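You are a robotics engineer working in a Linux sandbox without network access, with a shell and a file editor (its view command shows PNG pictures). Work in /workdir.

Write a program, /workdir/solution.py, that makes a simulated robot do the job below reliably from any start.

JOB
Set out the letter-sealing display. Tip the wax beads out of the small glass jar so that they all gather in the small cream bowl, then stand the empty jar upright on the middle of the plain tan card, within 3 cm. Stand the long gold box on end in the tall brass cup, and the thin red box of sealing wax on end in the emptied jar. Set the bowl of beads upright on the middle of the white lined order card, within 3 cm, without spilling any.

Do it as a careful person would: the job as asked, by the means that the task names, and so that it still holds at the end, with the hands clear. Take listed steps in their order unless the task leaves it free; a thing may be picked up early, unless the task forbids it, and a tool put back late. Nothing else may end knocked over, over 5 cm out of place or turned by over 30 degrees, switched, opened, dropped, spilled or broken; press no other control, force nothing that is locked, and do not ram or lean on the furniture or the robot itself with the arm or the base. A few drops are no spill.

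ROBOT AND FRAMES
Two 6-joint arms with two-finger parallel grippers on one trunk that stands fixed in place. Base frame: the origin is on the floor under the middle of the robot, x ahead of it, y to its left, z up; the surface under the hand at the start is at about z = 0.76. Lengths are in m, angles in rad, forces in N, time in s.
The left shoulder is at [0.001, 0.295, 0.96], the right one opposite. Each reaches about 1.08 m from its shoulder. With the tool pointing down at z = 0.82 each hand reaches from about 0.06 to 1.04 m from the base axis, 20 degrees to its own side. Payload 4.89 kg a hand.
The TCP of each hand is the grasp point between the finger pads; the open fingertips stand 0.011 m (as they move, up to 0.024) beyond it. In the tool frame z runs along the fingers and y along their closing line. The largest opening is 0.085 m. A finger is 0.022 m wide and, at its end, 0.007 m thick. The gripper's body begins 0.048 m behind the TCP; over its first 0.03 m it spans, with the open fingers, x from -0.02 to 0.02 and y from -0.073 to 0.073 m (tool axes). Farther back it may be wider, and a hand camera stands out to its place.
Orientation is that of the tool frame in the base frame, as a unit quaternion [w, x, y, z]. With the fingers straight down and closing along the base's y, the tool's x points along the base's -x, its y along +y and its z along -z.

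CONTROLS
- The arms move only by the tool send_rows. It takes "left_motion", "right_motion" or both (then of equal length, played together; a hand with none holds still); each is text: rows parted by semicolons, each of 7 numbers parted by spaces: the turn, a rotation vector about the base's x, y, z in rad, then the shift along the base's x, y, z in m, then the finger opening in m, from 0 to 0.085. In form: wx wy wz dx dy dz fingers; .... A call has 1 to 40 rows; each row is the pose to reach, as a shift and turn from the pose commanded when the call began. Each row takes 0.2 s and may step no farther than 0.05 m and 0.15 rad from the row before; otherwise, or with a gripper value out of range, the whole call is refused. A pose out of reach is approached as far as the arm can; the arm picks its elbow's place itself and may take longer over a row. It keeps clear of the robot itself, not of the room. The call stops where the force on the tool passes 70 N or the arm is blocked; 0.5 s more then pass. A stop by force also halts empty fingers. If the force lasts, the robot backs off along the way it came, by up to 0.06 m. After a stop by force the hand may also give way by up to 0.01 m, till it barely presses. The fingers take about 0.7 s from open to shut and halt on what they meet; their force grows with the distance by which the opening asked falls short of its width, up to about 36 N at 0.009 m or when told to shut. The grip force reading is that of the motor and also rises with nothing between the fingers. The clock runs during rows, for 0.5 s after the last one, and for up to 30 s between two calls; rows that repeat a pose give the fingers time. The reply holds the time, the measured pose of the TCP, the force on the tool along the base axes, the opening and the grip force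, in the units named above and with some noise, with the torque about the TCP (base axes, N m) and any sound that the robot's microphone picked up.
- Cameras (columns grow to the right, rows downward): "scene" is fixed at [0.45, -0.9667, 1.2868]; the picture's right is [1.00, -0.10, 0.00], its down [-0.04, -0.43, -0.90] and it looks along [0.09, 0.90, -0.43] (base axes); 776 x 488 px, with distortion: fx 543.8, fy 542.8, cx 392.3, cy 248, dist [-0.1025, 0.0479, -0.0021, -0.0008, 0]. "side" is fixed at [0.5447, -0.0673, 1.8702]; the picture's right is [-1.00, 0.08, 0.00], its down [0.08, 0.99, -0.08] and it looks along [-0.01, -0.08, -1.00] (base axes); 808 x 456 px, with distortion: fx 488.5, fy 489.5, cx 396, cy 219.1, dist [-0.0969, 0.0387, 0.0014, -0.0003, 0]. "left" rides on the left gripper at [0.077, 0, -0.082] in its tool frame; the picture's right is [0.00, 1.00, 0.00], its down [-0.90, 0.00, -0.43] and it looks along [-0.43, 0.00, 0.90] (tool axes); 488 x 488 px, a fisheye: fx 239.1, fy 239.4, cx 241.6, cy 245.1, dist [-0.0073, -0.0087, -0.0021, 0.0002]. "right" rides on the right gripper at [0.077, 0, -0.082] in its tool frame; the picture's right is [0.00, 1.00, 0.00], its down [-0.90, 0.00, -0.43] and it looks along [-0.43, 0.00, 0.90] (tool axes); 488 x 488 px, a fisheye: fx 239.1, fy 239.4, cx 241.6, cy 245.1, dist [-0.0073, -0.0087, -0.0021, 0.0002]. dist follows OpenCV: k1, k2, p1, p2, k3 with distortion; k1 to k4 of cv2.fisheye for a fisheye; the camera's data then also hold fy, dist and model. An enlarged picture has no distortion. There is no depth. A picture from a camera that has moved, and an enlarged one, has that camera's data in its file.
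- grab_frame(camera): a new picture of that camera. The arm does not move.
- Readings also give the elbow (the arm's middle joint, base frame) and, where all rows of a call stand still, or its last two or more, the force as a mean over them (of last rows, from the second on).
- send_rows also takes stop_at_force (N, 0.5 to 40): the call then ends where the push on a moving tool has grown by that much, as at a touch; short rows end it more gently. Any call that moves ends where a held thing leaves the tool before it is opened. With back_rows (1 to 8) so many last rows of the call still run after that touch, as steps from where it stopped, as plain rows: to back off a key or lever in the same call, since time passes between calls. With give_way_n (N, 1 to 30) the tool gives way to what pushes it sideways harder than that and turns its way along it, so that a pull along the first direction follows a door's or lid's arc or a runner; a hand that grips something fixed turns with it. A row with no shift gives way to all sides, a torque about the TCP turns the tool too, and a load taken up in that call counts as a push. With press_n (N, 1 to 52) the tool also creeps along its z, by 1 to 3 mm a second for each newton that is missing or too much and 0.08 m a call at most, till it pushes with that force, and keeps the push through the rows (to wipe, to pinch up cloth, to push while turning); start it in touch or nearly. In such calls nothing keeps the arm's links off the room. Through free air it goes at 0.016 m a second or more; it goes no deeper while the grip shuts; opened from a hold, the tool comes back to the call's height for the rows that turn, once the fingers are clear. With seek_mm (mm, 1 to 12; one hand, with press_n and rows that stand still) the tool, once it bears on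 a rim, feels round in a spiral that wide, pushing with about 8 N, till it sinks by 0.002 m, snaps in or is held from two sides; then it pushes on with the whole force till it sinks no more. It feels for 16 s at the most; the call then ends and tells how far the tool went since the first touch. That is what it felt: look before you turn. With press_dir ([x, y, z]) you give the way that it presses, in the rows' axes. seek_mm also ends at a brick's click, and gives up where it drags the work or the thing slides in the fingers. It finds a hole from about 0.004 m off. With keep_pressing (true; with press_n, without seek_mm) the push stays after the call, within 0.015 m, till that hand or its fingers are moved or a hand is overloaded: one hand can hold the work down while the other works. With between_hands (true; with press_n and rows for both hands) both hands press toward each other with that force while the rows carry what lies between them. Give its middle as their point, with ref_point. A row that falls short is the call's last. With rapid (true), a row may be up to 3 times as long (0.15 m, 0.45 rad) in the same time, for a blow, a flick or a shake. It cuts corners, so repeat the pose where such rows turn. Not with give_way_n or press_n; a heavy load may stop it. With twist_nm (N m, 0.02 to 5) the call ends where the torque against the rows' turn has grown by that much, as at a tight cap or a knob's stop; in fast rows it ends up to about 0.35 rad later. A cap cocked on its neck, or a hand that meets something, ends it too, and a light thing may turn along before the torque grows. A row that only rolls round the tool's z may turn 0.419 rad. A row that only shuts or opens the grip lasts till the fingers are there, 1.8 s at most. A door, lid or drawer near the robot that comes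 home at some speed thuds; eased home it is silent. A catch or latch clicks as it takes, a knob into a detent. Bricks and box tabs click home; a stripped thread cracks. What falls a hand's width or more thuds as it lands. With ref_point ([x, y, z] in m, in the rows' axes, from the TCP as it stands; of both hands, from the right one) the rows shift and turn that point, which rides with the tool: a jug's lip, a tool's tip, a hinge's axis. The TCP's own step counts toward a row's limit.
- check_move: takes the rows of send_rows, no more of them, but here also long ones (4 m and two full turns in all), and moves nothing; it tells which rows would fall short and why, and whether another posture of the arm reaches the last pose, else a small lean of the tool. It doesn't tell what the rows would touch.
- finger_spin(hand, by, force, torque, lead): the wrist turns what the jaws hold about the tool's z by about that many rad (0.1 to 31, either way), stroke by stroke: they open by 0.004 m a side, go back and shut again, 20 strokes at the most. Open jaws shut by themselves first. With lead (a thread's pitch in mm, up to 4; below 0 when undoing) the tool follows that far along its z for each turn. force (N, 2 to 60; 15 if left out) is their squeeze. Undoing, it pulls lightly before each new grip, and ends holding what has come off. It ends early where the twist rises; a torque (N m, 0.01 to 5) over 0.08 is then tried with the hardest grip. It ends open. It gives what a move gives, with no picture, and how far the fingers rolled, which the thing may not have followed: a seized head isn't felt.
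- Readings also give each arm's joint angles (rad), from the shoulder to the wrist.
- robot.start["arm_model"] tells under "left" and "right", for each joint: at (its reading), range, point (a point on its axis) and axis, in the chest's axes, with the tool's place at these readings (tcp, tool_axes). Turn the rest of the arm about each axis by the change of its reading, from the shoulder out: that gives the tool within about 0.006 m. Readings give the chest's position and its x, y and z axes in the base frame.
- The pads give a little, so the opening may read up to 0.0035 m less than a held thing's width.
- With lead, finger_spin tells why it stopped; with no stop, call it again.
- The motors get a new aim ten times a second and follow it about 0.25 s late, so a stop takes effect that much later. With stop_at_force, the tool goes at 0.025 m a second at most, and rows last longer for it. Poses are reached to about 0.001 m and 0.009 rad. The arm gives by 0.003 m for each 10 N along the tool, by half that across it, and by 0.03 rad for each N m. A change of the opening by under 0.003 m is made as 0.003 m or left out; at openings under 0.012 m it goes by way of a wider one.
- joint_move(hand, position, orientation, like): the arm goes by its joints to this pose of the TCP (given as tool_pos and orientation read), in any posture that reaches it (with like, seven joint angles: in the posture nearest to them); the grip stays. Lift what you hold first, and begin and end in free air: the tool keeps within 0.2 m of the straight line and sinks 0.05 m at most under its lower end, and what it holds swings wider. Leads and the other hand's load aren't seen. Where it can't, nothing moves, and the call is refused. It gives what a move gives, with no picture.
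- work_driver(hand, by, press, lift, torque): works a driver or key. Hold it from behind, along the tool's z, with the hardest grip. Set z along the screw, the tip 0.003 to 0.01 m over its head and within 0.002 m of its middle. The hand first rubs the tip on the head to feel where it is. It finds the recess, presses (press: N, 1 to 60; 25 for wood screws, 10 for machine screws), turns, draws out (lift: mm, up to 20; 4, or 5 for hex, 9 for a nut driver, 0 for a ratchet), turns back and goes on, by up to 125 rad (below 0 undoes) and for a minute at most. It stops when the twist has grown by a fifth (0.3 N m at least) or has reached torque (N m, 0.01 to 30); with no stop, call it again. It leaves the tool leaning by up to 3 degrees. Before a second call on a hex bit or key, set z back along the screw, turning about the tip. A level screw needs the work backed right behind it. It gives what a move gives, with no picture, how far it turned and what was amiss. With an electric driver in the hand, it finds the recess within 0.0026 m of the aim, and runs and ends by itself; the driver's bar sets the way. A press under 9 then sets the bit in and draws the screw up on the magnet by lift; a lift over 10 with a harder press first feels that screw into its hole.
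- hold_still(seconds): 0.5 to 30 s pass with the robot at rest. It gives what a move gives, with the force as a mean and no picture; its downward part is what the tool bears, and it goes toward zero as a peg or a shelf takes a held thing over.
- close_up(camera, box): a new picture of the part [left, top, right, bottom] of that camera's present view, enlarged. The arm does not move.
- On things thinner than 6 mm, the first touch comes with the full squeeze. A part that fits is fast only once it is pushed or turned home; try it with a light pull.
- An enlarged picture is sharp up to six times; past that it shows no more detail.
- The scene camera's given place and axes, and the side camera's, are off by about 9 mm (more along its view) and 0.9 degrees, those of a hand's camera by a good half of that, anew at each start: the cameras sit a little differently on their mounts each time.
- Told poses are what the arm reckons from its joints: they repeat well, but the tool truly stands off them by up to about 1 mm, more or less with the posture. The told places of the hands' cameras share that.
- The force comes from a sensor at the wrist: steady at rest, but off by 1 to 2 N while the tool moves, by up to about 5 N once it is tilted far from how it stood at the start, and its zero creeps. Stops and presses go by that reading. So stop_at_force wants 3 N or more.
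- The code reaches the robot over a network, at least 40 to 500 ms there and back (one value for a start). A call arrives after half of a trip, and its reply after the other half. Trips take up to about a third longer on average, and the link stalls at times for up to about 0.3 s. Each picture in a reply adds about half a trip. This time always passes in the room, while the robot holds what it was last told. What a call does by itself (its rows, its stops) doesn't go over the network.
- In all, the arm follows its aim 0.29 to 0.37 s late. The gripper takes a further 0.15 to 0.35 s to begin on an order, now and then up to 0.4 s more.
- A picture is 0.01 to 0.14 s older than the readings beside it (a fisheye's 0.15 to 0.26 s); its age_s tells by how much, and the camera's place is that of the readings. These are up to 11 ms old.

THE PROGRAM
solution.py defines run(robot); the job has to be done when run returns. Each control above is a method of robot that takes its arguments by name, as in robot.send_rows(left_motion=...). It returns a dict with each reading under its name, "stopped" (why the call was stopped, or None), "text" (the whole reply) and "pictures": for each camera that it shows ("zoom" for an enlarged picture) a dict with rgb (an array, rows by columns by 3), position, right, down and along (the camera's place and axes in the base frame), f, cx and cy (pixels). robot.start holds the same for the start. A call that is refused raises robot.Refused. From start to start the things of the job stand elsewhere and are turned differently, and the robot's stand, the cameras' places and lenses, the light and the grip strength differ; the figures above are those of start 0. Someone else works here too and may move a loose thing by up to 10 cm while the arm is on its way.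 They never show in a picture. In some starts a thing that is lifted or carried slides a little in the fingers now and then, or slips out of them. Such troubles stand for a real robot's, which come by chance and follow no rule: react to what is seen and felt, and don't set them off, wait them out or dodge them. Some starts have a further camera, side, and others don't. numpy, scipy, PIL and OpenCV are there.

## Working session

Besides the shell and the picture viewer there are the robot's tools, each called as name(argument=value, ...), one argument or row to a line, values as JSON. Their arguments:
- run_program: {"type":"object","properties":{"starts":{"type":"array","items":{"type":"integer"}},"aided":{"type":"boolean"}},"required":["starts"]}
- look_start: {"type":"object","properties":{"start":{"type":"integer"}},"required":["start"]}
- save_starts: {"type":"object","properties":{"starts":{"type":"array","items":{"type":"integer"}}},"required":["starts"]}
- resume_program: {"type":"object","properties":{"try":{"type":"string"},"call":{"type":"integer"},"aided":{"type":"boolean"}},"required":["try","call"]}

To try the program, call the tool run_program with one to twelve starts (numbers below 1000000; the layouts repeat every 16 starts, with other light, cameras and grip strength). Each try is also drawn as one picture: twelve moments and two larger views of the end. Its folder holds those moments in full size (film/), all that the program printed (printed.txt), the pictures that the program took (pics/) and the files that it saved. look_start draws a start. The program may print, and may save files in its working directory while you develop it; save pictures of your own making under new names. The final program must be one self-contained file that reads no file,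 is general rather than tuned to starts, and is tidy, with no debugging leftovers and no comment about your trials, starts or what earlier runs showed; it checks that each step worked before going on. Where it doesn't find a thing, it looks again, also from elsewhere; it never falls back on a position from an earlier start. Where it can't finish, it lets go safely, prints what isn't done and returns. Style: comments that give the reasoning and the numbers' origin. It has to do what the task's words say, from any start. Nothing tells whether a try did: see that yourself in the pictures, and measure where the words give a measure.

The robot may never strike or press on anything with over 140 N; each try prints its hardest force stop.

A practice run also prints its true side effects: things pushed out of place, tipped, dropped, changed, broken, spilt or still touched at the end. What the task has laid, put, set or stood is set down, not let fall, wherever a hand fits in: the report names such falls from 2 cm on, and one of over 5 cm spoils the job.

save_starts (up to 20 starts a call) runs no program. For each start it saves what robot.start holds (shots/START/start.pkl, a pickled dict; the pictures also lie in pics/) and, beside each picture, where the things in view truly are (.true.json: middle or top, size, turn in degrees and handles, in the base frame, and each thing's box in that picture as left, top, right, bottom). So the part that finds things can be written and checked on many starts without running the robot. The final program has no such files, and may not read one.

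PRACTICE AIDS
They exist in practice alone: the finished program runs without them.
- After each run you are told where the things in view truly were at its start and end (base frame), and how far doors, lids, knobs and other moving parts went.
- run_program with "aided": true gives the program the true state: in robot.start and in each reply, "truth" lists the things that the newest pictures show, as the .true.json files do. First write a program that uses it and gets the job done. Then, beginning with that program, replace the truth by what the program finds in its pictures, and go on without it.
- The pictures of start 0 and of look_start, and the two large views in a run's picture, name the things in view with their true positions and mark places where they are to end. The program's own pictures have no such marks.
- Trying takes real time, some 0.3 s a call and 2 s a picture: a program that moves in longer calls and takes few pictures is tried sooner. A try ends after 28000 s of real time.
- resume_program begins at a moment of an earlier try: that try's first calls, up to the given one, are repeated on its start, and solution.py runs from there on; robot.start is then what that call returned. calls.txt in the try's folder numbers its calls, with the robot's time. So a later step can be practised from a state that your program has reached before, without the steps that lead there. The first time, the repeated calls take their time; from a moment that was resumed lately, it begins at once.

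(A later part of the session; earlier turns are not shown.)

```bash
cd /workdir && cat dev/p3_find.py dev/p1_arm.py
```

```text
# ---------------------------------------------------------------- finding things

class Kind:
    """What a thing looks like from above: the outline of its top, that top's height and its colour.

    size is (radius,) for a rim or (length, width) for a flat top. A thin rim shows as a bright line,
    any other outline as a step down to the dark table. tint holds the least red level and the ranges
    of green/red and of blue/green, wide enough for the cameras' casts.
    """

    def __init__(self, name, size, height, tint, thin=False, inked=False):
        self.name, self.size, self.height, self.tint, self.thin, self.inked = name, size, height, tint, thin, inked
        self.round = len(size) == 1
        if self.round:
            self.normals = np.array([level(a) for a in np.linspace(0, 2 * np.pi, 96, endpoint=False)])
            self.outline = size[0] * self.normals
            self.sides = np.arange(96) // 24
        else:
            rows = []
            for side in range(4):
                out, along = level(side * np.pi / 2), level((side + 1) * np.pi / 2)
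                half = size[1 - side % 2] / 2 - 0.002
                rows += [(*(out * size[side % 2] / 2 + along * s), *out, side)
                         for s in np.linspace(-half, half, int(8 + 2 * half / 0.005))]
            self.outline, self.normals, self.sides = np.split(np.array(rows), [3, 6], axis=1)
            self.sides = self.sides.ravel()
        # A vessel's colour is read near its rim, clear of what it may hold.
        shares = (0.78, 0.84, 0.9) if self.round else (0.15, 0.3, 0.45, 0.6, 0.72)
        self.inside = np.array([self.outline * share for share in shares])

    def tinted(self, rgb):
        """0 to 1: how well each colour suits this thing."""
        least, green, blue = self.tint
        r, g, b = (rgb[..., k] + 1 for k in range(3))
        within = lambda x, span: np.clip(1 - np.maximum(span[0] - x, x - span[1]) / 0.07, 0, 1)
        return np.clip((r - 0.7 * least) / (0.3 * least), 0, 1) * within(g / r, green) * within(b / g, blue)


GOLD, RED = (110, (0.67, 0.88), (0.42, 0.63)), (70, (0.2, 0.5), (0.55, 1.05))
JAR = Kind("glass jar", (0.0305,), 0.085, (1, (0.0, 1.1), (0.6, 1.15)), thin=True)
BOWL = Kind("cream bowl", (0.0555,), 0.049, (120, (0.76, 1.02), (0.68, 0.98)))
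CUP = Kind("brass cup", (0.0426,), 0.099, (25, (0.42, 0.68), (0.0, 0.42)), thin=True)
TAN_CARD = Kind("tan card", (0.127, 0.076), 0.001, (150, (0.74, 1.0), (0.64, 0.87)))
ORDER_CARD = Kind("order card", (0.148, 0.105), 0.001, (170, (0.88, 1.1), (0.9, 1.08)), inked=True)
# A box may lie on either of its long faces.
GOLD_BOX = [Kind("gold box", (0.1, 0.038), 0.031, GOLD), Kind("gold box", (0.1, 0.031), 0.038, GOLD)]
RED_BOX = [Kind("red box", (0.108, 0.014), 0.046, RED), Kind("red box", (0.108, 0.046), 0.014, RED)]


class Thing:
    """A kind at a pose: `top` is the middle of its outline, `axes` are its length, width and up."""

    def __init__(self, kind, top, axes=np.eye(3), score=0.0):
        self.kind, self.top, self.axes, self.score = kind, np.array(top, float), axes, score

    def world(self, points):
        return points @ self.axes.T + self.top

    def moved(self, shift, spin=np.zeros(3)):
        return Thing(self.kind, self.top + shift, turn(spin) @ self.axes, self.score)

    def carried(self, p, R):
        """From the tool frame to the base frame, with the tool at (p, R)."""
        return Thing(self.kind, R @ self.top + p, R @ self.axes, self.score)

    def in_hand(self, p, R):
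        return self.carried(-R.T @ p, R.T)

    def apart(self, other):
        """The most that a point of the outline lies off the other one's, whichever way round."""
        gaps = norm(self.world(self.kind.outline)[:, None] - other.world(other.kind.outline), axis=-1)
        ends = abs(self.axes[:, 0] @ other.axes[:, 1]) * self.kind.size[0] / 2
        coarse = gaps.min(1).max() - 0.003
        return max(norm(self.top - other.top), coarse, 0 if self.kind.round else ends)

    def tool_pose(self, load):
        """Where the tool has to be for its load to lie here."""
        R = self.axes @ load.axes.T
        return self.top - R @ load.top, R

    def balls(self, spacing, radius):
        """Balls on its outside, at most `spacing` apart."""
        kind = self.kind
        span = lambda size: np.linspace(-size / 2, size / 2, int(size / spacing) + 2)
        depths = span(kind.height) + kind.height / 2
        if kind.round:
            ring = kind.outline[::max(1, int(spacing * 15 / kind.size[0]))]
            # The bowl is close to a half ball, the other vessels are cylinders.
            shares = np.sqrt(1 - (depths / 0.056) ** 2) if kind is BOWL else np.ones(len(depths))
            points = np.vstack([ring * share - depth * UP for depth, share in zip(depths, shares)])
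        else:
            points = np.stack(np.meshgrid(span(kind.size[0]), span(kind.size[1]), -depths), -1).reshape(-1, 3)
        return np.column_stack([self.world(points), np.full(len(points), radius)])

    def beside(self, points):
        """How far points lie outside its outline, seen along its up axis."""
        own = abs((points - self.top) @ self.axes)
        if self.kind.round:
            return np.hypot(own[..., 0], own[..., 1]) - self.kind.size[0]
        return outside(own[..., 0] - self.kind.size[0] / 2, own[..., 1] - self.kind.size[1] / 2)

    def gap(self, points):
        half = self.kind.height / 2
        return outside(self.beside(points), abs((points - self.top) @ self.axes[:, 2] + half) - half)


def brightness(rgb):
    """Red and green tell all these things from the table; the root evens out bright and dim light."""
    return np.sqrt(0.6 * rgb[..., 0] + 0.4 * rgb[..., 1] + 4)


def edge_fields(kind, grey):
    """Unit-size edge directions, and the weights with which an outline of given normals reads them."""
    grey = cv2.GaussianBlur(grey, (0, 0), 0.8)
    slope = lambda image, axis: np.gradient(image, axis=axis)
    gx, gy = slope(grey, 0), slope(grey, 1)
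    if kind.thin:
        fields = -np.dstack([slope(gx, 0), np.sqrt(2, dtype=np.float32) * slope(gx, 1), slope(gy, 1)])
        return fields / np.sqrt((fields ** 2).sum(2, keepdims=True) + 0.1 ** 2)
    fields = -np.dstack([gx, gy])
    return fields / np.sqrt((fields ** 2).sum(2, keepdims=True) + 0.3 ** 2)


def candidates(kind, views, grid, count):
    """The places where a kind's outline and colour best match the views, all redrawn at its height."""
    z = TABLE + kind.height
    total, weight = 0, 0
    for view in views:
        rgb, free = view.plan(grid, z)
        # A view counts less the more it looks from the side, where a thing's flanks blur its outline.
        share = cv2.erode(free.astype(np.float32), np.ones((5, 5))) / (
            1 + (grid.distance(view.eye) / (0.7 * float(view.eye[2] - z))) ** 4)
        total = total + np.dstack([edge_fields(kind, brightness(rgb)), kind.tinted(rgb)]) * share[..., None]
        weight = weight + share
    layers = cv2.split((total / (weight + 0.03)[..., None]).astype(np.float32))
    reach = int(norm(kind.outline, axis=1).max() / grid.cell) + 2

    def summed(layer, points, values):
        kernel = np.zeros((2 * reach + 1,) * 2, np.float32)
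        np.add.at(kernel, tuple(np.rint(points[:, :2] / grid.cell).astype(int).T + reach), values / len(points))
        return cv2.filter2D(layer, -1, kernel, borderType=cv2.BORDER_CONSTANT)

    best, yaws = np.full(grid.shape, -9.0), np.zeros(grid.shape)
    for yaw in [0.0] if kind.round else rad(np.arange(0, 180, 4)):
        R = turn(yaw * UP)
        nx, ny = (kind.normals @ R.T).T[:2]
        reads = [nx * nx, np.sqrt(2) * nx * ny, ny * ny] if kind.thin else [nx, ny]
        score = sum(summed(layer, kind.outline @ R.T, read) for layer, read in zip(layers, reads))
        score += 0.4 * summed(layers[-1], kind.inside.reshape(-1, 3) @ R.T, 1.0)
        yaws[score > best], best = yaw, np.maximum(score, best)
    found = []
    for _ in range(count):
        cell = np.unravel_index(best.argmax(), grid.shape)
        found.append(Thing(kind, [*grid.xy[cell], z], turn(yaws[cell] * UP)))
        best[grid.distance(grid.xy[cell]) < 0.015] = -9
    return found


def edges(thing, view, reach):
    """Search across the outline for its edge: its pixels and normals, and where it is in view and clear."""
    kind, step = thing.kind, 0.00025
    points, normals = thing.world(kind.outline), kind.normals @ thing.axes.T
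    width = max(norm(thing.top - view.eye) / view.focal[0], 0.0005)
    gap = int(round((max(1.5 * width, 0.002 if kind is CUP else 0.003) if kind.thin else 1.3 * width) / step))
    count = int(reach / step)
    offsets = np.arange(-count - gap, count + gap + 1) * step
    rgb, free = view.colours(points[:, None] + offsets[:, None] * normals[:, None])
    grey = cv2.GaussianBlur(brightness(rgb), (0, 0), sigmaX=0.5 * width / step, sigmaY=0.5)
    inner, here, outer = grey[:, :-2 * gap], grey[:, gap:-gap], grey[:, 2 * gap:]
    answer = here - 0.5 * (inner + outer) - 0.25 * abs(inner - outer) if kind.thin else inner - outer
    offsets = offsets[gap:-gap]
    pick = (answer * (1 - 0.4 * (offsets / reach) ** 2)).argmax(1)
    peak = answer[np.arange(len(points)), pick]
    # The middle of the peak, to less than a step.
    near = np.clip(answer - 0.7 * peak[:, None], 1e-9, None) * (abs(offsets - offsets[pick, None]) < 0.0015)
    spots = points + ((near @ offsets) / near.sum(1))[:, None] * normals
    pixels = view.pixel(spots)
    tangent = view.pixel(spots + 0.001 * np.cross(thing.axes[:, 2], normals)) - pixels
    across = tangent[:, ::-1] * [1, -1] / norm(tangent, axis=1, keepdims=True)
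    seen = free.all(1)
    return pixels, across, seen, seen & (peak > (0.15 if kind.thin else 0.6))


ON_TABLE = np.eye(6)[[0, 1, 5]]
SURE = 0.6


def fit(thing, view, freedoms=ON_TABLE, reaches=(0.005, 0.0025, 0.002)):
    """Pull the outline onto the edges in a view and score it from 0 to 1.

    Each freedom is a shift and a turn. The score is the share of the outline that lies on an edge,
    with extra weight on its worst quarter, lowered where the colours in and around it are wrong.
    """
    kind = thing.kind
    metres = norm(thing.top - view.eye) / view.focal[0]
    stiff = np.where(norm(freedoms[:, 3:], axis=1) > 0, 2.0, 30.0)
    for reach in reaches:
        pixels, across, seen, sharp = edges(thing, view, reach)
        if sharp.sum() < 12:
            return Thing(kind, thing.top, thing.axes)

        def misses(x):
            points = thing.moved(*np.split(x @ freedoms, 2)).world(kind.outline)
            return ((view.pixel(points) - pixels) * across).sum(1) * metres

        x = least_squares(lambda x: np.concatenate([misses(x)[sharp] / 0.0005, x * stiff]), np.zeros(len(freedoms)),
                          loss="cauchy", f_scale=reach / 0.002, x_scale=1 / stiff).x
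        # Bright things bloom by about a pixel; the bowl is hand-made and a millimetre out of round.
        hit = sharp & (abs(misses(x)) < 0.0008 + 0.6 * metres + (0.001 if kind is BOWL else 0))
        thing = thing.moved(*np.split(x @ freedoms, 2))
    quarters = [kind.sides == k for k in range(4) if seen[kind.sides == k].sum() >= 4]
    shares = [hit[quarter].sum() / seen[quarter].sum() for quarter in quarters]
    inside, free = view.colours(thing.world(kind.inside))
    if len(shares) < 3 or free.sum() < 20:
        return Thing(kind, thing.top, thing.axes)
    thing.score = (0.6 * np.mean(shares) + 0.4 * min(shares)) * (0.7 + 0.1 * (len(shares) - 1))
    thing.score *= min(1.0, 0.4 + seen.mean()) * (0.2 + 0.8 * min(1.0, kind.tinted(inside)[free].mean() / 0.6))
    if not kind.thin:
        # Where the same colour goes on beyond the outline, this is part of something larger.
        beyond = view.colours(thing.world(kind.outline + 0.005 * kind.normals)[None])[0][0]
        alike = norm(beyond / np.median(inside[free], axis=0).clip(20) - 1, axis=1) < 0.35
        thing.score *= 1 - 0.8 * max(0.0, (alike & seen).sum() / seen.sum() - 0.1)
    thing.score *= inked(thing, view) if kind.inked else 1.0
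    return thing


def inked(thing, view):
    """1 for a card with rules and writing on it, 0.3 for a blank one."""
    half = np.array(thing.kind.size) / 2 - 0.008
    x, y = np.meshgrid(*[np.arange(-h, h, 0.001) for h in half])
    rgb, free = view.colours(thing.world(np.dstack([x, y, 0 * x])))
    grey = cv2.GaussianBlur(rgb.mean(2), (0, 0), 1.0)
    paper = cv2.morphologyEx(grey, cv2.MORPH_CLOSE, np.ones((11, 11)))
    marks = (grey < 0.95 * paper) & (cv2.erode(free.astype(np.uint8), np.ones((15, 15))) > 0)
    return 0.3 + 0.7 * min(1.0, marks.mean() / 0.01)


def find(kinds, views, near=None, within=0.15):
    """The best match for a thing, on the whole table or near a place; None if there is none."""
    grid = Grid((0.12, -0.62), (1.16, 0.56), 0.002) if near is None else \
        Grid(near[:2] - within - 0.08, near[:2] + within + 0.08, 0.002)
    found = []
    for kind in kinds if isinstance(kinds, list) else [kinds]:
        for thing in candidates(kind, views, grid, 4):
            if near is None or norm(thing.top[:2] - near[:2]) < within:
                showing = [v for v in views if v.colours(thing.world(kind.outline)[None])[1].mean() > 0.4]
                showing.sort(key=lambda v: norm(v.eye[:2] - thing.top[:2]))
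                found += [fit(thing, view) for view in showing[:3]]
    found.sort(key=lambda thing: -thing.score)
    #DBG
    find.all = found
    #END
    return found[0] if found and found[0].score > SURE else None



# ---------------------------------------------------------------- one arm

class Arm:
    """Kinematics, motion and camera of one arm. The left arm is the mirror image of the right one."""

    def __init__(self, robot, side):
        self.robot, self.side = robot, side
        self.mirror = np.array([1.0, 1.0 if side == "right" else -1.0, 1.0])
        model = robot.start["arm_model"][side]
        point, axis = np.array(model["point"]), np.array(model["axis"])
        across = lambda v: norm(v - (v @ axis[1]) * axis[1])
        self.base = (point[0] + robot.start["chest position"]) * self.mirror
        self.upper, self.fore = across(point[3] - point[1]), across(point[4] - point[3])
        self.offset = abs((point[5] - point[0]) @ axis[1])
        self.wrist = abs((point[6] - point[5]) @ axis[5])
        self.hand = abs((model["tcp"] - point[5]) @ axis[6])
        self.limits = np.delete(np.array(model["range"]), 2, 0)
        self.reply = robot.start
        self.p, self.R = self.measured()
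        self.opening = min(OPEN, self.width)
        eye, axes = camera_pose(robot.start["pictures"][side])
        self.camera, self.mount = (self.R.T @ (eye - self.p), self.R.T @ axes), np.zeros(6)
        self.grip = self.load = None  # how the fingers hold what, the latter as a Thing in the tool frame

    def read(self, name):
        return np.array(self.reply[f"{self.side}_{name}"])

    @property
    def width(self):
        return float(self.read("width"))

    @property
    def pose(self):
        return self.p, self.R

    def measured(self):
        return self.read("tool_pos"), Rotation.from_quat(np.roll(self.read("orientation"), -1)).as_matrix()

    def solve(self, p, R):
        """Joint angles (elbow up, wrist as at the start) and the links as balls; None out of reach."""
        x, z = R[:, 0] * self.mirror, R[:, 2] * self.mirror
        w = p * self.mirror - self.hand * z - self.base
        out = np.hypot(w[0], w[1])
        if out < self.offset + 0.02:
            return None
        pan = np.arctan2(w[1], w[0]) - np.arcsin(self.offset / out)
        u, n = level(pan), level(pan + np.pi / 2)
        e = cross(z, n)
        e /= norm(e) + 1e-12
        v = w - self.wrist * e
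        bend = ((v @ u) ** 2 + v[2] ** 2 - self.upper ** 2 - self.fore ** 2) / (2 * self.upper * self.fore)
        if abs(bend) > 1:
            return None
        elbow = np.arccos(bend)
        lift = np.arctan2(v @ u, v[2]) - np.arctan2(self.fore * np.sin(elbow), self.upper + self.fore * bend)
        q = np.array([pan, lift, elbow, lift + elbow - np.arctan2(-e[2], e @ u),
                      np.arccos(min(max(z @ n, -1), 1)), np.arctan2(x @ cross(e, z), -x @ e)])
        joints = np.array([UP, self.offset * n, self.upper * (np.sin(lift) * u + np.cos(lift) * UP), v, w])
        return q, np.column_stack([(LINKS[:, :5] @ joints + self.base) * self.mirror, LINKS[:, 5]])

    def axes_at(self, q):
        """The tool's axes at these joint angles."""
        u, n = level(q[0]), level(q[0] + np.pi / 2)
        pitch = q[1] + q[2] - q[3]
        e = np.cos(pitch) * u - np.sin(pitch) * UP
        z = np.sin(q[4]) * cross(n, e) + np.cos(q[4]) * n
        x = (np.sin(q[5]) * cross(e, z) - np.cos(q[5]) * e) * self.mirror
        z = z * self.mirror
        return np.column_stack([x, cross(z, x), z])

    def slack(self, q):
        """Least angle left before a joint's limit, a stretched elbow or a flat wrist, over rows of angles."""
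        return min(np.min(q - self.limits[:, 0]), np.min(self.limits[:, 1] - q), np.min(q[:, 2]) - 0.2,
                   np.pi / 2 - np.max(abs(q[:, 4] - np.pi / 2)) - 0.25)

    def play(self, poses, **options):
        """Send poses as rows; returns why the robot stopped, or None."""
        for first in range(0, len(poses), 40):
            part = poses[first:first + 40]
            rows = [[*turn_of(R @ self.R.T), *(p - self.p), self.opening] for p, R in part]
            text = ";".join(" ".join(f"{v:.5f}" for v in row) for row in rows)
            self.reply = self.robot.send_rows(**{self.side + "_motion": text}, **options)
            self.p, self.R = part[-1]
            p, R = self.measured()
            astray = norm(p - self.p) > 0.006 or norm(turn_of(R @ self.R.T)) > 0.04
            if self.reply["stopped"] or astray:
                self.p, self.R = p, R
                return self.reply["stopped"] or "the arm fell short"
        return None

    def follow(self, path, speed=0.2, spin=0.6, **options):
        """Follow a fine list of poses at up to `speed` m/s and `spin` rad/s, easing in and out."""
        path = [self.pose] + list(path)
        legs = [max(norm(b[0] - a[0]) / speed, norm(turn_of(b[1] @ a[1].T)) / spin, 1e-6)
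                for a, b in zip(path, path[1:])]
        clock = np.concatenate([[0], np.cumsum(legs)])
        count = int(np.ceil(clock[-1] / 0.2)) + (2 if clock[-1] > 0.3 else 0)
        index = np.arange(count)
        pace = np.minimum(np.minimum(index + 1, count - index), 3).astype(float)
        poses = []
        for t in np.cumsum(pace) / pace.sum() * clock[-1]:
            k = min(np.searchsorted(clock, t) - 1, len(legs) - 1)
            (p0, R0), (p1, R1), s = path[k], path[k + 1], (t - clock[k]) / legs[k]
            poses.append((p0 + s * (p1 - p0), turn(s * turn_of(R1 @ R0.T)) @ R0))
        return self.play(poses, **options)

    def go(self, path, **options):
        """Follow a path on which nothing should be met."""
        stopped = self.follow(path, **options)
        if stopped:
            raise Trouble(f"the {self.side} arm stopped: {stopped}")

    def fingers(self, opening):
        self.opening = float(np.clip(opening, 0, OPEN))
        self.play([self.pose] * 2)
        return self.width

    def look(self):
        """A picture at rest: the arm lags by 0.4 s and a fisheye picture by up to 0.3 s more."""
        self.reply = self.robot.hold_still(seconds=0.5)
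        picture = self.robot.grab_frame(camera=self.side)["pictures"][self.side]
        return View(picture, self.camera, self.mount, min(self.width, OPEN))


# The links as balls. A row weighs five vectors (up, the shoulder's side offset, the elbow, and the two
# wrist joints) and ends with a radius: the stand and upper arm (7 rows), the forearm (4), the wrist (3).
LINKS = np.array([(-0.1, 0, 0, 0, 0, 0.075), (0, 0, 0, 0, 0, 0.075)]
                 + [(0, 1, s, 0, 0, 0.068) for s in np.linspace(0, 1, 5)]
                 + [(0, -s, 1 - s, s, 0, 0.05) for s in (0, 0.25, 0.5, 0.75)]
                 + [(0, -1, 0, 1, 0, 0.062), (0, 0, 0, 1, 0, 0.062), (0, 0, 0, 0, 1, 0.062)])
```

```bash
cd /workdir && cat dev/p4_plan.py
```

```text
# ---------------------------------------------------------------- keeping clear

def gaps(balls, others):
    """For each ball, the gap to the nearest of the others."""
    apart = norm(balls[..., :, None, :3] - others[..., None, :, :3], axis=-1)
    return (apart - others[..., None, :, 3]).min(-1) - balls[..., 3]


def parked(arm):
    """Where an arm waits while the other one works: high up, out at its own side."""
    return np.array([0.36, -0.52, 1.15]) * arm.mirror, leaning(0, 0, False)


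class Space:
    """What one arm has to keep clear of: the table and what is on it, the wall and the robot itself."""

    def __init__(self, arm, other, relief, things, wall):
        self.arm, self.relief, self.things, self.wall = arm, relief, things, wall
        self.other = np.vstack([other.solve(*parked(other))[1], placed(hand_balls(OPEN)[-9:], *parked(other))])

    def room(self, points):
        """How far points are from the things in the room."""
        x, z = points[..., 0], points[..., 2] - TABLE
        # The plate that carries the arms reaches to x = 0.17 and stands 0.04 m above the table.
        # Tall things along the wall rise out of the relief; until there is one, stay above its reach.
        found = [outside(x - 0.17, z - 0.04), outside(self.wall - x, 0.24 - z),
                 self.relief.gap(points) if self.relief else z - 0.18]
        return np.min(found + [thing.gap(points) for thing in self.things], axis=0)

    def risk(self, poses, balls, smooth=False):
        """Near 0 for poses with room to spare, about 1 where it gets tight, infinite where it can't be done."""
        solved = []
        for pose in poses:
            solved.append(self.arm.solve(*pose))
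            if solved[-1] is None:
                return np.inf
        q, links = (np.array(part) for part in zip(*solved))
        slack = self.arm.slack(q)
        # A jump of a joint means that it would have to pass through its limit.
        if slack < 0 or np.max(abs(np.diff(q, axis=0)), initial=0) > (0.7 if smooth else 2.5):
            return np.inf
        moving = np.concatenate([[placed(balls, *pose) for pose in poses], links[:, 7:]], axis=1)
        radius = moving[0, :, 3]
        gap = np.minimum(self.room(moving[..., :3]), moving[..., 2] - TABLE + 0.002) - radius
        large = radius > 0.01
        hand = large & (np.arange(len(radius)) < len(balls))
        gap[:, large] = np.minimum(gap[:, large], gaps(moving[:, large], self.other) - 0.02)
        own = min(gaps(moving[:, hand], links[:, :11]).min(), gaps(links[:, -3:], links[:, :6]).min())
        #DBG
        self.last = (slack, gap.min(0), own)
        #END
        if gap.min() < -0.002 or own < 0.008:
            return np.inf
        # Large parts are known less well and want more room: clear plastic hardly shows in the relief.
        return (np.exp(-gap[:, ~large].min() / 0.004) * 2 + np.exp(-gap[:, large].min() / 0.008) * 3
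                + np.exp(-gap[:, large].min() / 0.03) + np.exp(-own / 0.015) + 2 * np.exp(-slack / 0.1))

    def detour(self, pose, other):
        """A small cost for how far the joints have to turn between two poses."""
        ends = [self.arm.solve(*end) for end in (pose, other or pose)]
        return 0.1 * norm(ends[0][0] - ends[1][0]) if all(ends) else 0.0

    def route(self, goal, balls, upright):
        """The least roundabout of several arcs to a pose that has room all along; None if none will do.

        An upright load is only turned about the plumb line. Otherwise the wrist turns joint by joint,
        which keeps it inside its limits.
        """
        (p0, R0), (p1, R1), arm = self.arm.pose, goal, self.arm
        if arm.solve(p0, R0) is None or arm.solve(p1, R1) is None:
            return None
        q0, q1 = arm.solve(p0, R0)[0], arm.solve(p1, R1)[0]
        shares = np.linspace(0, 1, int(8 + norm(p1 - p0) / 0.025 + abs(q1 - q0).max() / 0.25))[1:]
        if upright:
            change = R1 @ R0.T
            yaw = np.arctan2(change[1, 0], change[0, 0])
            rest = turn_of(turn(-yaw * UP) @ change)
            turns = [[turn(s * angle * UP) @ turn(s * rest) @ R0 for s in shares]
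                     for angle in (yaw, yaw - np.copysign(2 * np.pi, yaw))]
        else:
            turns = [[arm.axes_at(q0 + s * (q1 - q0)) for s in shares]]
        aside = level(np.arctan2(*(p1 - p0)[1::-1]) + np.pi / 2)
        # A vessel is carried low, so it rather goes round a thing than over it.
        arcs = sorted(((8 if upright else 1) * lift + abs(side) + 0.5 * k, lift, side, k)
                      for lift in (0, 0.02, 0.04, 0.07, 0.11, 0.16) for k in range(len(turns))
                      for side in (0, -0.05, 0.05, -0.1, 0.1, -0.16, 0.16, -0.23, 0.23))
        ends = self.risk([goal], balls) + min(self.risk([arm.pose], balls), 3)
        best, least = None, np.inf
        for detour, lift, side, k in arcs:
            if detour + ends / 2 > least:
                break
            path = [(p0 + s * (p1 - p0) + side * np.sin(np.pi * s) * aside + lift * min(1, 4 * s, 4 - 4 * s) * UP, R)
                    for s, R in zip(shares, turns[k])]
            cost = detour + max(self.risk(path, balls, smooth=True), ends / 2)
            if cost < least:
                best, least = path, cost
        return best


# ---------------------------------------------------------------- ways to hold, pour and set down

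HEADINGS = rad(np.arange(0, 360, 12))
FLOOR = 0.004  # thickness of the jar's and the cup's bottom


class Grip:
    """A way to hold a kind of thing, given by the tool's pose in the thing's own frame."""

    def __init__(self, kind, spot, axes, width, opening, way_in, cost=0.0):
        self.load = Thing(kind, np.zeros(3)).in_hand(np.array(spot), axes)
        self.width, self.opening, self.cost = width, opening, cost
        self.release = opening if kind.round else width + 0.007
        self.way_in = np.array(way_in) @ axes  # stops on the way, in the tool frame

    def poses(self, thing):
        p, R = thing.tool_pose(self.load)
        return [(p + R @ stop, R) for stop in self.way_in]

    def way_out(self, p, R):
        """The way from a load that was let go: back as the hand came, but straight up off a box in a vessel."""
        if self.load.kind.round:
            return [(p + R @ stop, R) for stop in self.way_in[::-1]]
        return [(p + rise * UP, R) for rise in (0, 0.05, 0.11)]


def grips(kind):
    if kind is JAR:
        # From the side, so that the jar can be tipped right over in front of the hand. The TCP stays
        # 5 mm short of the axis and 33 mm under the rim, which leaves the palm 8 mm of room.
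        return [Grip(kind, (-0.005, 0, -0.033), leaning(0, rad(lean), True), 0.064, OPEN,
                     [(-0.05, 0, 0.09), (-0.025, 0, 0.05), (0, 0, 0)], cost) for lean, cost in ((60, 0), (52, 0.3))]
    if kind is BOWL:
        # The bowl is wider than the jaws: pinch its wall, which leans out by 17 degrees near the rim.
        slope = turn(rad(17) * level(np.pi / 2))
        return [Grip(kind, (0.0565, 0, 0.0095), slope @ leaning(side, 0, False), 0.004, 0.02,
                     [(0.01, 0, 0.09), (0.008, 0, 0.027), (0, 0, 0)]) for side in (np.pi / 2, -np.pi / 2)]
    # A box is taken near one end, so that the fingers stay above the vessel's rim. The fingers lean
    # toward the other end; a quarter turn later they point forward and down, which reaches farthest.
    length, width = kind.size
    found = []
    for inset, lean, spare, bite in product((0.002, 0.008, 0.014, 0.024), rad([22, 29, 36, 43]), (0.007, 0.014),
                                            {min(bite, kind.height - 0.002) for bite in (0.018, 0.023, 0.028)}):
        # bite is how far the pads' lowest corners reach down the box's sides.
        over = tip_reach(width) * np.cos(lean) + 0.011 * np.sin(lean) - bite
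        cost = 30 * (0.014 - spare) + 60 * (0.028 - bite) + 0.7 * np.exp(-inset / 0.008)
        found.append(Grip(kind, (inset - length / 2, 0, over), leaning(0, lean, True), width, width + spare,
                          [(0, 0, 0.1), (0, 0, 0.045), (0, 0, 0)], cost))
    return found


def spins(thing):
    """The same thing, turned in all the ways that make no difference to it."""
    if thing.kind.round:
        return [Thing(thing.kind, thing.top, turn(heading * UP)) for heading in HEADINGS]
    return [thing.moved(0, angle * UP) for angle in (0, np.pi)]


# The pouring lip's way: tilt in degrees, distance short of the bowl's middle, height over its rim.
# The jar's flank passes 5 mm over the near rim, so the beads fall as little as they can.
POUR = np.array([(0, 0.075, 0.06), (25, 0.042, 0.05), (45, 0.024, 0.04), (60, 0.016, 0.029), (75, 0.014, 0.0165),
                 (90, 0.012, 0.006), (105, 0.012, 0.005), (125, 0.012, 0.006)])


def pouring(load, bowl, heading, tilts):
    """Tool poses that tip the jar over the bowl, away from the hand."""
    poses = []
    for tilt in tilts:
        short, over = (np.interp(tilt, POUR[:, 0], POUR[:, k]) for k in (1, 2))
        axes = turn(heading * UP) @ turn(rad(tilt) * level(np.pi / 2))
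        lip = bowl.top - short * level(heading) + over * UP
        poses.append(Thing(JAR, lip - 0.032 * axes[:, 0], axes).tool_pose(load))
    return poses


def standing(load, target, heading):
    """The tool pose at which its load stands on a card, or on end in a vessel."""
    kind = load.kind
    if kind.round:
        return Thing(kind, target.top + kind.height * UP, turn(heading * UP)).tool_pose(load)
    axes = turn(heading * UP) @ turn(np.pi / 2 * level(np.pi / 2))
    # The cup has room to stand the box 8 mm toward its far side, which lets the fingers in deeper.
    middle = target.top + (FLOOR - target.kind.height + kind.size[0] / 2) * UP
    aside = kind.height / 2 - (0.008 if target.kind is CUP else 0)
    return Thing(kind, middle + aside * axes[:, 2], axes).tool_pose(load)


def sinking(load, target, heading, width):
    """The lowest pose at which the hand stays 2 mm off a vessel's rim, and how far the load then hangs."""
    p, R = standing(load, target, heading)
    if load.kind.round:
        return p, R, 0.0
    hand, rim = placed(hand_balls(width + 0.007), p, R), target.world(target.kind.outline)
    flat = norm(hand[:, None, :2] - rim[:, :2], axis=-1).min(1)
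    over = np.sqrt(np.maximum((hand[:, 3] + 0.002) ** 2 - flat ** 2, 0))
    hang = max(0.0, np.max(np.where(over > 0, target.top[2] + over - hand[:, 2], 0)))
    return p + hang * UP, R, hang
```

```bash
cd /workdir && cat dev/p5_job.py dev/dbg.py
```

```text
# ---------------------------------------------------------------- the job

KINDS = {"jar": [JAR], "bowl": [BOWL], "cup": [CUP], "tan card": [TAN_CARD], "order card": [ORDER_CARD],
         "gold box": GOLD_BOX, "red box": RED_BOX}

# Where the right hand's camera looks over the table from (the left one's is mirrored): its place, the
# hand's heading and lean in degrees, and whether the camera is on top. The turns between the views
# are what shows how the camera sits.
SURVEY = [((0.36, -0.25, 1.14), 0, 0, False), ((0.42, -0.04, 1.12), 20, 0, False),
          ((0.60, -0.20, 1.12), 0, 8, False), ((0.60, -0.06, 1.12), -70, 20, True),
          ((0.84, -0.08, 1.10), -10, 32, True), ((0.86, -0.22, 1.10), 45, 32, True),
          ((0.76, -0.14, 1.12), 70, 25, True), ((0.68, -0.34, 1.12), 90, 25, True),
          ((0.50, -0.36, 1.12), 110, 25, True)]


def cheapest(options):
    return min(options, key=lambda option: option[0])


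class Job:
    def __init__(self, robot):
        self.arms = [Arm(robot, side) for side in ("right", "left")]
        self.things = {}
        self.relief = None

    # ---- moving about

    def other(self, arm):
        return self.arms[arm is self.arms[0]]

    def space(self, arm, *without):
        things = [thing for name, thing in self.things.items() if name not in without and thing.kind.height > 0.005]
        wall = max([0.97] + [thing.top[0] for thing in self.things.values()]) + 0.035
        return Space(arm, self.other(arm), self.relief, things, wall)

    def travel(self, arm, goal):
        """Go to a pose through free air; the other arm makes way first."""
        other = self.other(arm)
        if norm(other.p - parked(other)[0]) > 0.01:
            self.fly(other, parked(other))
        self.fly(arm, goal)

    def fly(self, arm, goal):
        balls = np.vstack([hand_balls(arm.opening), arm.load.balls(0.025, 0.002) if arm.load else NO_BALLS])
        upright = bool(arm.load and arm.load.kind.round)
        path = self.space(arm).route(goal, balls, upright)
        if path is None:
            raise Trouble(f"the {arm.side} arm has no free way")
        arm.go(path, **(dict(speed=0.1, spin=0.45) if upright else dict(speed=0.2, spin=0.7)))

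    # ---- looking

    def survey(self):
        """Look the table over with both hands, to find the things and what stands in the way."""
        views = []
        for arm in self.arms:
            own = []
            for place, heading, lean, camera_up in SURVEY:
                R = leaning(rad(heading) * arm.mirror[1], rad(lean), camera_up)
                self.travel(arm, (np.array(place) * arm.mirror - R @ arm.camera[0], R))
                own.append(arm.look())
            arm.mount = calibrate(own)
            views += own
        self.take_in(views)

    def take_in(self, views):
        for name, kinds in KINDS.items():
            thing = find(kinds, views)
            if thing is None:
                raise Trouble(f"the {name} isn't to be seen")
            self.things[name] = thing
            #DBG
            note("found", name, thing)
            #END
        self.relief = Relief(views, self.things.values())

    def spot(self, view, name):
        """A thing as this view shows it: where it was, else near there; None if it shows neither."""
        thing = fit(self.things[name], view)
        if thing.score < SURE:
            thing = find(KINDS[name], [view], near=thing.top)
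        #DBG
        note("spot", name, thing, view)
        #END
        return thing

    def check_load(self, arm):
        """Measure how the load lies in the fingers now; returns the view, with the load masked out."""
        view = arm.look()
        if abs(arm.width - arm.grip.width) > 0.006:
            raise Trouble(f"the {arm.load.kind.name} slipped out of the fingers")
        x, y, z = view.tool_axes.T
        zero = np.zeros(3)
        freedoms = np.array([(*x, *zero), (*z, *zero), (*zero, *y)])
        if arm.load.kind is BOWL:
            freedoms = np.eye(6)[:5]
        seen = fit(arm.load.carried(view.tool_at, view.tool_axes), view, freedoms)
        #DBG
        note("held", None, seen, view, arm.load.carried(view.tool_at, view.tool_axes))
        #END
        if seen.score > 0.4:
            arm.load = seen.in_hand(view.tool_at, view.tool_axes)
        view.mask(arm.load)
        return view

    # ---- choosing

    def best_pour(self, space, load, near=None):
        """(cost, heading) of the best way to pour."""
        balls = np.vstack([hand_balls(0.064), load.balls(0.03, 0.002)])
        ways = [(heading, pouring(load, self.things["bowl"], heading, POUR[:, 0])) for heading in HEADINGS]
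        return cheapest((space.risk(poses, balls) + space.detour(poses[0], near), heading) for heading, poses in ways)

    def best_stand(self, space, grip, load, target, near=None):
        """(cost, heading) of the best way to stand a load on or in its target, and to get away again."""
        balls = hand_balls(grip.opening)
        options = []
        for heading in HEADINGS:
            p, R = standing(load, target, heading)
            hang = options[0][2] if options else sinking(load, target, heading, grip.width)[2]
            poses = grip.way_out(p + hang * UP, R)
            options.append((space.risk(poses, balls) + space.detour(poses[0], near) + (hang / 0.008) ** 2, heading, hang))
        return cheapest(options)[:2]

    def best_grasp(self, name, later):
        """(cost, arm, grip, the thing turned to suit) of the best way to take a thing.

        later(arm, grip) gives the cost of what is to follow, and the pose at which that begins.
        """
        thing, options = self.things[name], []
        for arm in self.arms:
            space = self.space(arm, name)
            for grip in grips(thing.kind):
                balls = hand_balls(grip.opening)
                ways = [(grip.cost + space.risk(grip.poses(spun), balls), spun) for spun in spins(thing)]
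                options.append((cheapest(ways)[0], arm, grip, space, ways))
        best = (np.inf, None, None, None)
        for least, arm, grip, space, ways in sorted(options, key=lambda option: option[0]):
            if least < best[0]:
                rest, pose = later(arm, grip)
                best = cheapest([best] + [(cost + rest + space.detour(grip.poses(spun)[-1], pose), arm, grip, spun)
                                          for cost, spun in ways])
        return best

    def to_stand(self, name, target):
        def later(arm, grip):
            cost, heading = self.best_stand(self.space(arm, name, target), grip, grip.load, self.things[target])
            return cost, standing(grip.load, self.things[target], heading)
        return later

    def to_pour(self, arm, grip):
        cost, heading = self.best_pour(self.space(arm, "jar", "bowl"), grip.load)
        cost += self.to_stand("jar", "tan card")(arm, grip)[0]
        return cost, pouring(grip.load, self.things["bowl"], heading, [0])[0]

    def best_shift(self, arm, grip, box, neighbour):
        """(cost, shift) of the best short, straight way for a box to leave its neighbour room for a finger."""
        space = self.space(arm, box.kind.name)
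        body, hand = box.balls(0.01, 0)[:, :3], hand_balls(grip.opening)
        options = [(np.inf, np.zeros(3))]
        for heading, far in product(HEADINGS, (0.012, 0.018, 0.025, 0.035, 0.05)):
            shift = far * level(heading)
            apart = neighbour.beside(body + shift).min()
            if apart > 0.021 and min(space.room(body + s * shift).min() for s in (0.5, 1)) > -0.002:
                cost = min(space.risk(grip.poses(spun.moved(shift)), hand) for spun in spins(box))
                tight = np.exp(-space.room(body + shift).min() / 0.004) + 2 * np.exp((0.021 - apart) / 0.005)
                options.append((cost + tight + 5 * far, shift))
        return cheapest(options)

    # ---- handling

    def take(self, name, later):
        """Grasp a thing and lift it. It may be moved meanwhile, so look again at each stop on the way in."""
        for _ in range(4):
            cost, arm, grip, thing = self.best_grasp(name, later)
            #DBG
            note("grasp", name, cost, arm, grip, thing)
            #END
            if cost == np.inf:
                raise Trouble(f"there is no room to take the {name}")
            self.travel(arm, grip.poses(thing)[0])
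            arm.fingers(grip.opening)
            if self.close_in(arm, name, grip, thing):
                break
        else:
            raise Trouble(f"the {name} didn't stay where it was seen")
        width = arm.fingers(0)
        #DBG
        note("width", width, arm.read("grip_force"))
        #END
        if not -0.004 < width - grip.width < 0.004:
            arm.fingers(grip.opening)
            arm.go(grip.poses(self.things[name])[::-1], speed=0.05)
            raise Trouble(f"the fingers closed to {1000 * width:.0f} mm on the {name}")
        arm.opening = max(0.0, width - 0.01)
        arm.grip, arm.load = grip, grip.load
        del self.things[name]
        self.check_load(arm)
        return arm

    def lift(self, arm):
        """A vessel only has to clear the ink pad; a box has to come out from between its neighbours."""
        p, R = arm.pose
        rises = [0.022 * UP] if arm.load.kind.round else [0.055 * UP, 0.09 * UP - 0.03 * R[:, 2]]
        arm.go([(p + rise, R) for rise in rises], speed=0.05)
        self.check_load(arm)

    def make_room(self, name, other):
        """Move the other box a little aside where it lies too near for an open finger (14 mm and 4 mm of play)."""
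        neighbour = self.things[name]
        if neighbour.beside(self.things[other].balls(0.01, 0)[:, :3]).min() > 0.019:
            return
        arm = self.take(other, lambda arm, grip: (0.0, None))
        box = arm.load.carried(*arm.pose)
        cost, shift = self.best_shift(arm, arm.grip, box, neighbour)
        #DBG
        note("shift", cost, shift)
        #END
        p, R = arm.pose
        arm.go([(p + 0.004 * UP, R)], speed=0.02)
        arm.follow([(p + shift + 0.004 * UP, R)], speed=0.02, stop_at_force=4)
        arm.follow([(arm.p - 0.008 * UP, R)], speed=0.005, stop_at_force=3)
        self.let_go(arm, other)

    def let_go(self, arm, name):
        grip = arm.grip
        self.things[name] = arm.load.carried(*arm.pose)
        arm.grip = arm.load = None
        arm.fingers(grip.release)
        arm.go(grip.way_out(*arm.pose)[1:], speed=0.04)
        #DBG
        note("left", name, self.things[name], arm.look())
        #END

    def close_in(self, arm, name, grip, thing):
        """Bring the open fingers round a thing; backs out and returns False if it isn't where it was."""
        way_back = [arm.pose]
        for stop in range(1, len(grip.way_in)):
            seen = self.spot(arm.look(), name)
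            if seen is None and stop == 1:
                raise Trouble(f"the {name} is gone")
            if seen is not None:
                self.things[name] = seen
                if seen.kind is not thing.kind or seen.apart(thing) > 0.008:
                    break
                thing = cheapest((norm(turn_of(spun.axes @ thing.axes.T)), spun) for spun in spins(seen))[1]
            goal = grip.poses(thing)[stop]
            if stop < len(grip.way_in) - 1:
                arm.go([goal], speed=0.06)
                way_back.append(goal)
            elif arm.follow([goal], speed=0.02, stop_at_force=4):
                break
        else:
            self.things[name] = thing
            return True
        arm.go(way_back[::-1], speed=0.05)
        return False

    def pour(self, arm):
        for _ in range(4):
            cost, heading = self.best_pour(self.space(arm, "bowl"), arm.load, arm.pose)
            #DBG
            note("pour", cost, np.degrees(heading))
            #END
            if cost == np.inf:
                raise Trouble("there is no room to pour")
            self.travel(arm, pouring(arm.load, self.things["bowl"], heading, [0])[0])
            seen = self.spot(self.check_load(arm), "bowl")
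            if seen is None:
                raise Trouble("the bowl is gone")
            moved, self.things["bowl"] = seen.apart(self.things["bowl"]), seen
            if moved < 0.01:
                break
        way = lambda first, last: pouring(arm.load, self.things["bowl"], heading, np.linspace(first, last, 13))
        arm.go(way(0, 45), speed=0.06, spin=0.3)
        self.things["bowl"] = self.spot(self.check_load(arm), "bowl") or self.things["bowl"]
        arm.go(way(45, 85), speed=0.03, spin=0.1)
        #DBG
        self.check_load(arm)
        #END
        arm.go(way(85, 125), speed=0.03, spin=0.1)
        self.check_load(arm)
        arm.go(way(125, 0), speed=0.08, spin=0.45)
        self.check_load(arm)

    def put(self, arm, name, target):
        """Stand the load on or in its target, let go and draw back."""
        grip, boxed = arm.grip, not arm.load.kind.round
        for _ in range(4):
            cost, heading = self.best_stand(self.space(arm, target), grip, arm.load, self.things[target], arm.pose)
            #DBG
            note("stand", cost, np.degrees(heading))
            #END
            if cost == np.inf:
                raise Trouble(f"there is no room to set down the {name}")
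            p, R = standing(arm.load, self.things[target], heading)
            rise = self.things[target].kind.height + 0.015 if boxed else 0.025
            self.travel(arm, (p + rise * UP, R))
            view = self.check_load(arm)
            seen = self.spot(view, target) if boxed else self.things[target]
            if seen is None:
                raise Trouble(f"the {target} is gone")
            moved, self.things[target] = seen.apart(self.things[target]), seen
            if moved < 0.01:
                break
        p, R = standing(arm.load, self.things[target], heading)
        arm.go([(p + rise * UP, R)], speed=0.04)
        low, _, hang = sinking(arm.load, self.things[target], heading, grip.width)
        stopped = arm.follow([(low + 0.006 * UP, R)], speed=0.02, stop_at_force=4)
        stopped = stopped or arm.follow([(low - (0 if hang > 0.002 else 0.004) * UP, R)], speed=0.005, stop_at_force=3)
        #DBG
        note("down", stopped, "hang", hang, "height", arm.p[2] - p[2], arm.read("wrist_force"))
        self.check_load(arm)
        #END
        self.let_go(arm, name)

    def work(self):
        self.survey()
        arm = self.take("jar", self.to_pour)
        self.lift(arm)
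        self.pour(arm)
        self.put(arm, "jar", "tan card")
        self.make_room("gold box", "red box")
        for name, target in (("gold box", "cup"), ("red box", "jar"), ("bowl", "order card")):
            arm = self.take(name, self.to_stand(name, target))
            self.lift(arm)
            self.put(arm, name, target)
        self.travel(arm, parked(arm))


def run(robot):
    try:
        Job(robot).work()
    except Trouble as trouble:
        print("Not done:", trouble)


# DEV ONLY
import pickle, time
np.set_printoptions(precision=4, suppress=True, linewidth=170)
TRUE = {'jar':'wax bead jar','bowl':'small bowl','cup':'brass cup','tan card':'kraft card','order card':'order card','gold box':'gold sticker box','red box':'sealing wax box'}
KNAME = {'glass jar':'jar','cream bowl':'bowl','brass cup':'cup'}
LOG, TRUTH, STATE = [], {}, {'n': 0, 't': 0}
def middle(t):
    return t.top - t.axes[:, 2] * (t.kind.height - 0.004 if t.kind is CUP else t.kind.height / 2)
def off(t):
    T = TRUTH.get(TRUE[KNAME.get(t.kind.name, t.kind.name)])
    if not T: return ''
    return ' err[%.1f %.1f %.1f] tilt %s' % (*(1000 * (middle(t) - T.get('centre', T.get('top')))), T.get('tilt'))
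def ser(t):
    if t is None: return None
    return (t.kind.name, t.kind.size, t.kind.height, t.top, t.axes, t.score)
def say(*a):
    open('log.txt', 'a').write('#%d t%.0f ' % (STATE['n'], STATE['t']) + ' '.join(str(x) for x in a) + '\n')
def note(what, *a):
    if what in ('found', 'spot', 'held', 'left'):
        name, t = a[:2]
        extra = ''
        if what == 'held':
            extra = ' d[%.1f %.1f %.1f] turn %.1f' % (*(1000 * (middle(t) - middle(a[3]))), np.degrees(norm(turn_of(t.axes @ a[3].axes.T))))
        say(what, name or t.kind.name, 'NONE' if t is None else '%s %.2f' % (middle(t), t.score) + off(t) + extra)
        if len(a) > 2:
            v = a[2]
            LOG.append(dict(what=what, name=name, n=STATE['n'], thing=ser(t), prior=ser(a[3]) if len(a) > 3 else None, truth=dict(TRUTH),
                            view={k: (x.astype(np.uint8) if k in ('rgb', 'free') else x) for k, x in v.__dict__.items()}))
    elif what == 'grasp':
        name, cost, arm, grip, thing = a
        p, R = grip.poses(thing)[-1]
        say('grasp', name, 'cost %.2f' % cost, arm.side, 'head %.0f lean %.0f open %.3f' % (np.degrees(np.arctan2(thing.axes[1, 0], thing.axes[0, 0])), np.degrees(np.arccos(-R[2, 2])), grip.opening), p)
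    else:
        say(what, *[('%.4f' % x if isinstance(x, float) else x) for x in a])
class Spy:
    def __init__(self, robot): self.r = robot; self.start = robot.start; self.Refused = robot.Refused
    def __getattr__(self, k):
        def call(**kw):
            out = getattr(self.r, k)(**kw)
            STATE['n'] += 1; STATE['t'] = out.get('time', STATE['t'])
            for t in out.get('truth', []): TRUTH[t['name']] = t
            if out.get('stopped'): say('STOP', k, out['stopped'])
            for line in out.get('text', '').splitlines():
                if 'sound' in line.lower() or 'heard' in line.lower(): say('SOUND', line)
            return out
        return call
_run = run
def run(robot):
    try: _run(Spy(robot))
    finally:
        say('end'); pickle.dump(LOG, open('log.pkl', 'wb'))
```

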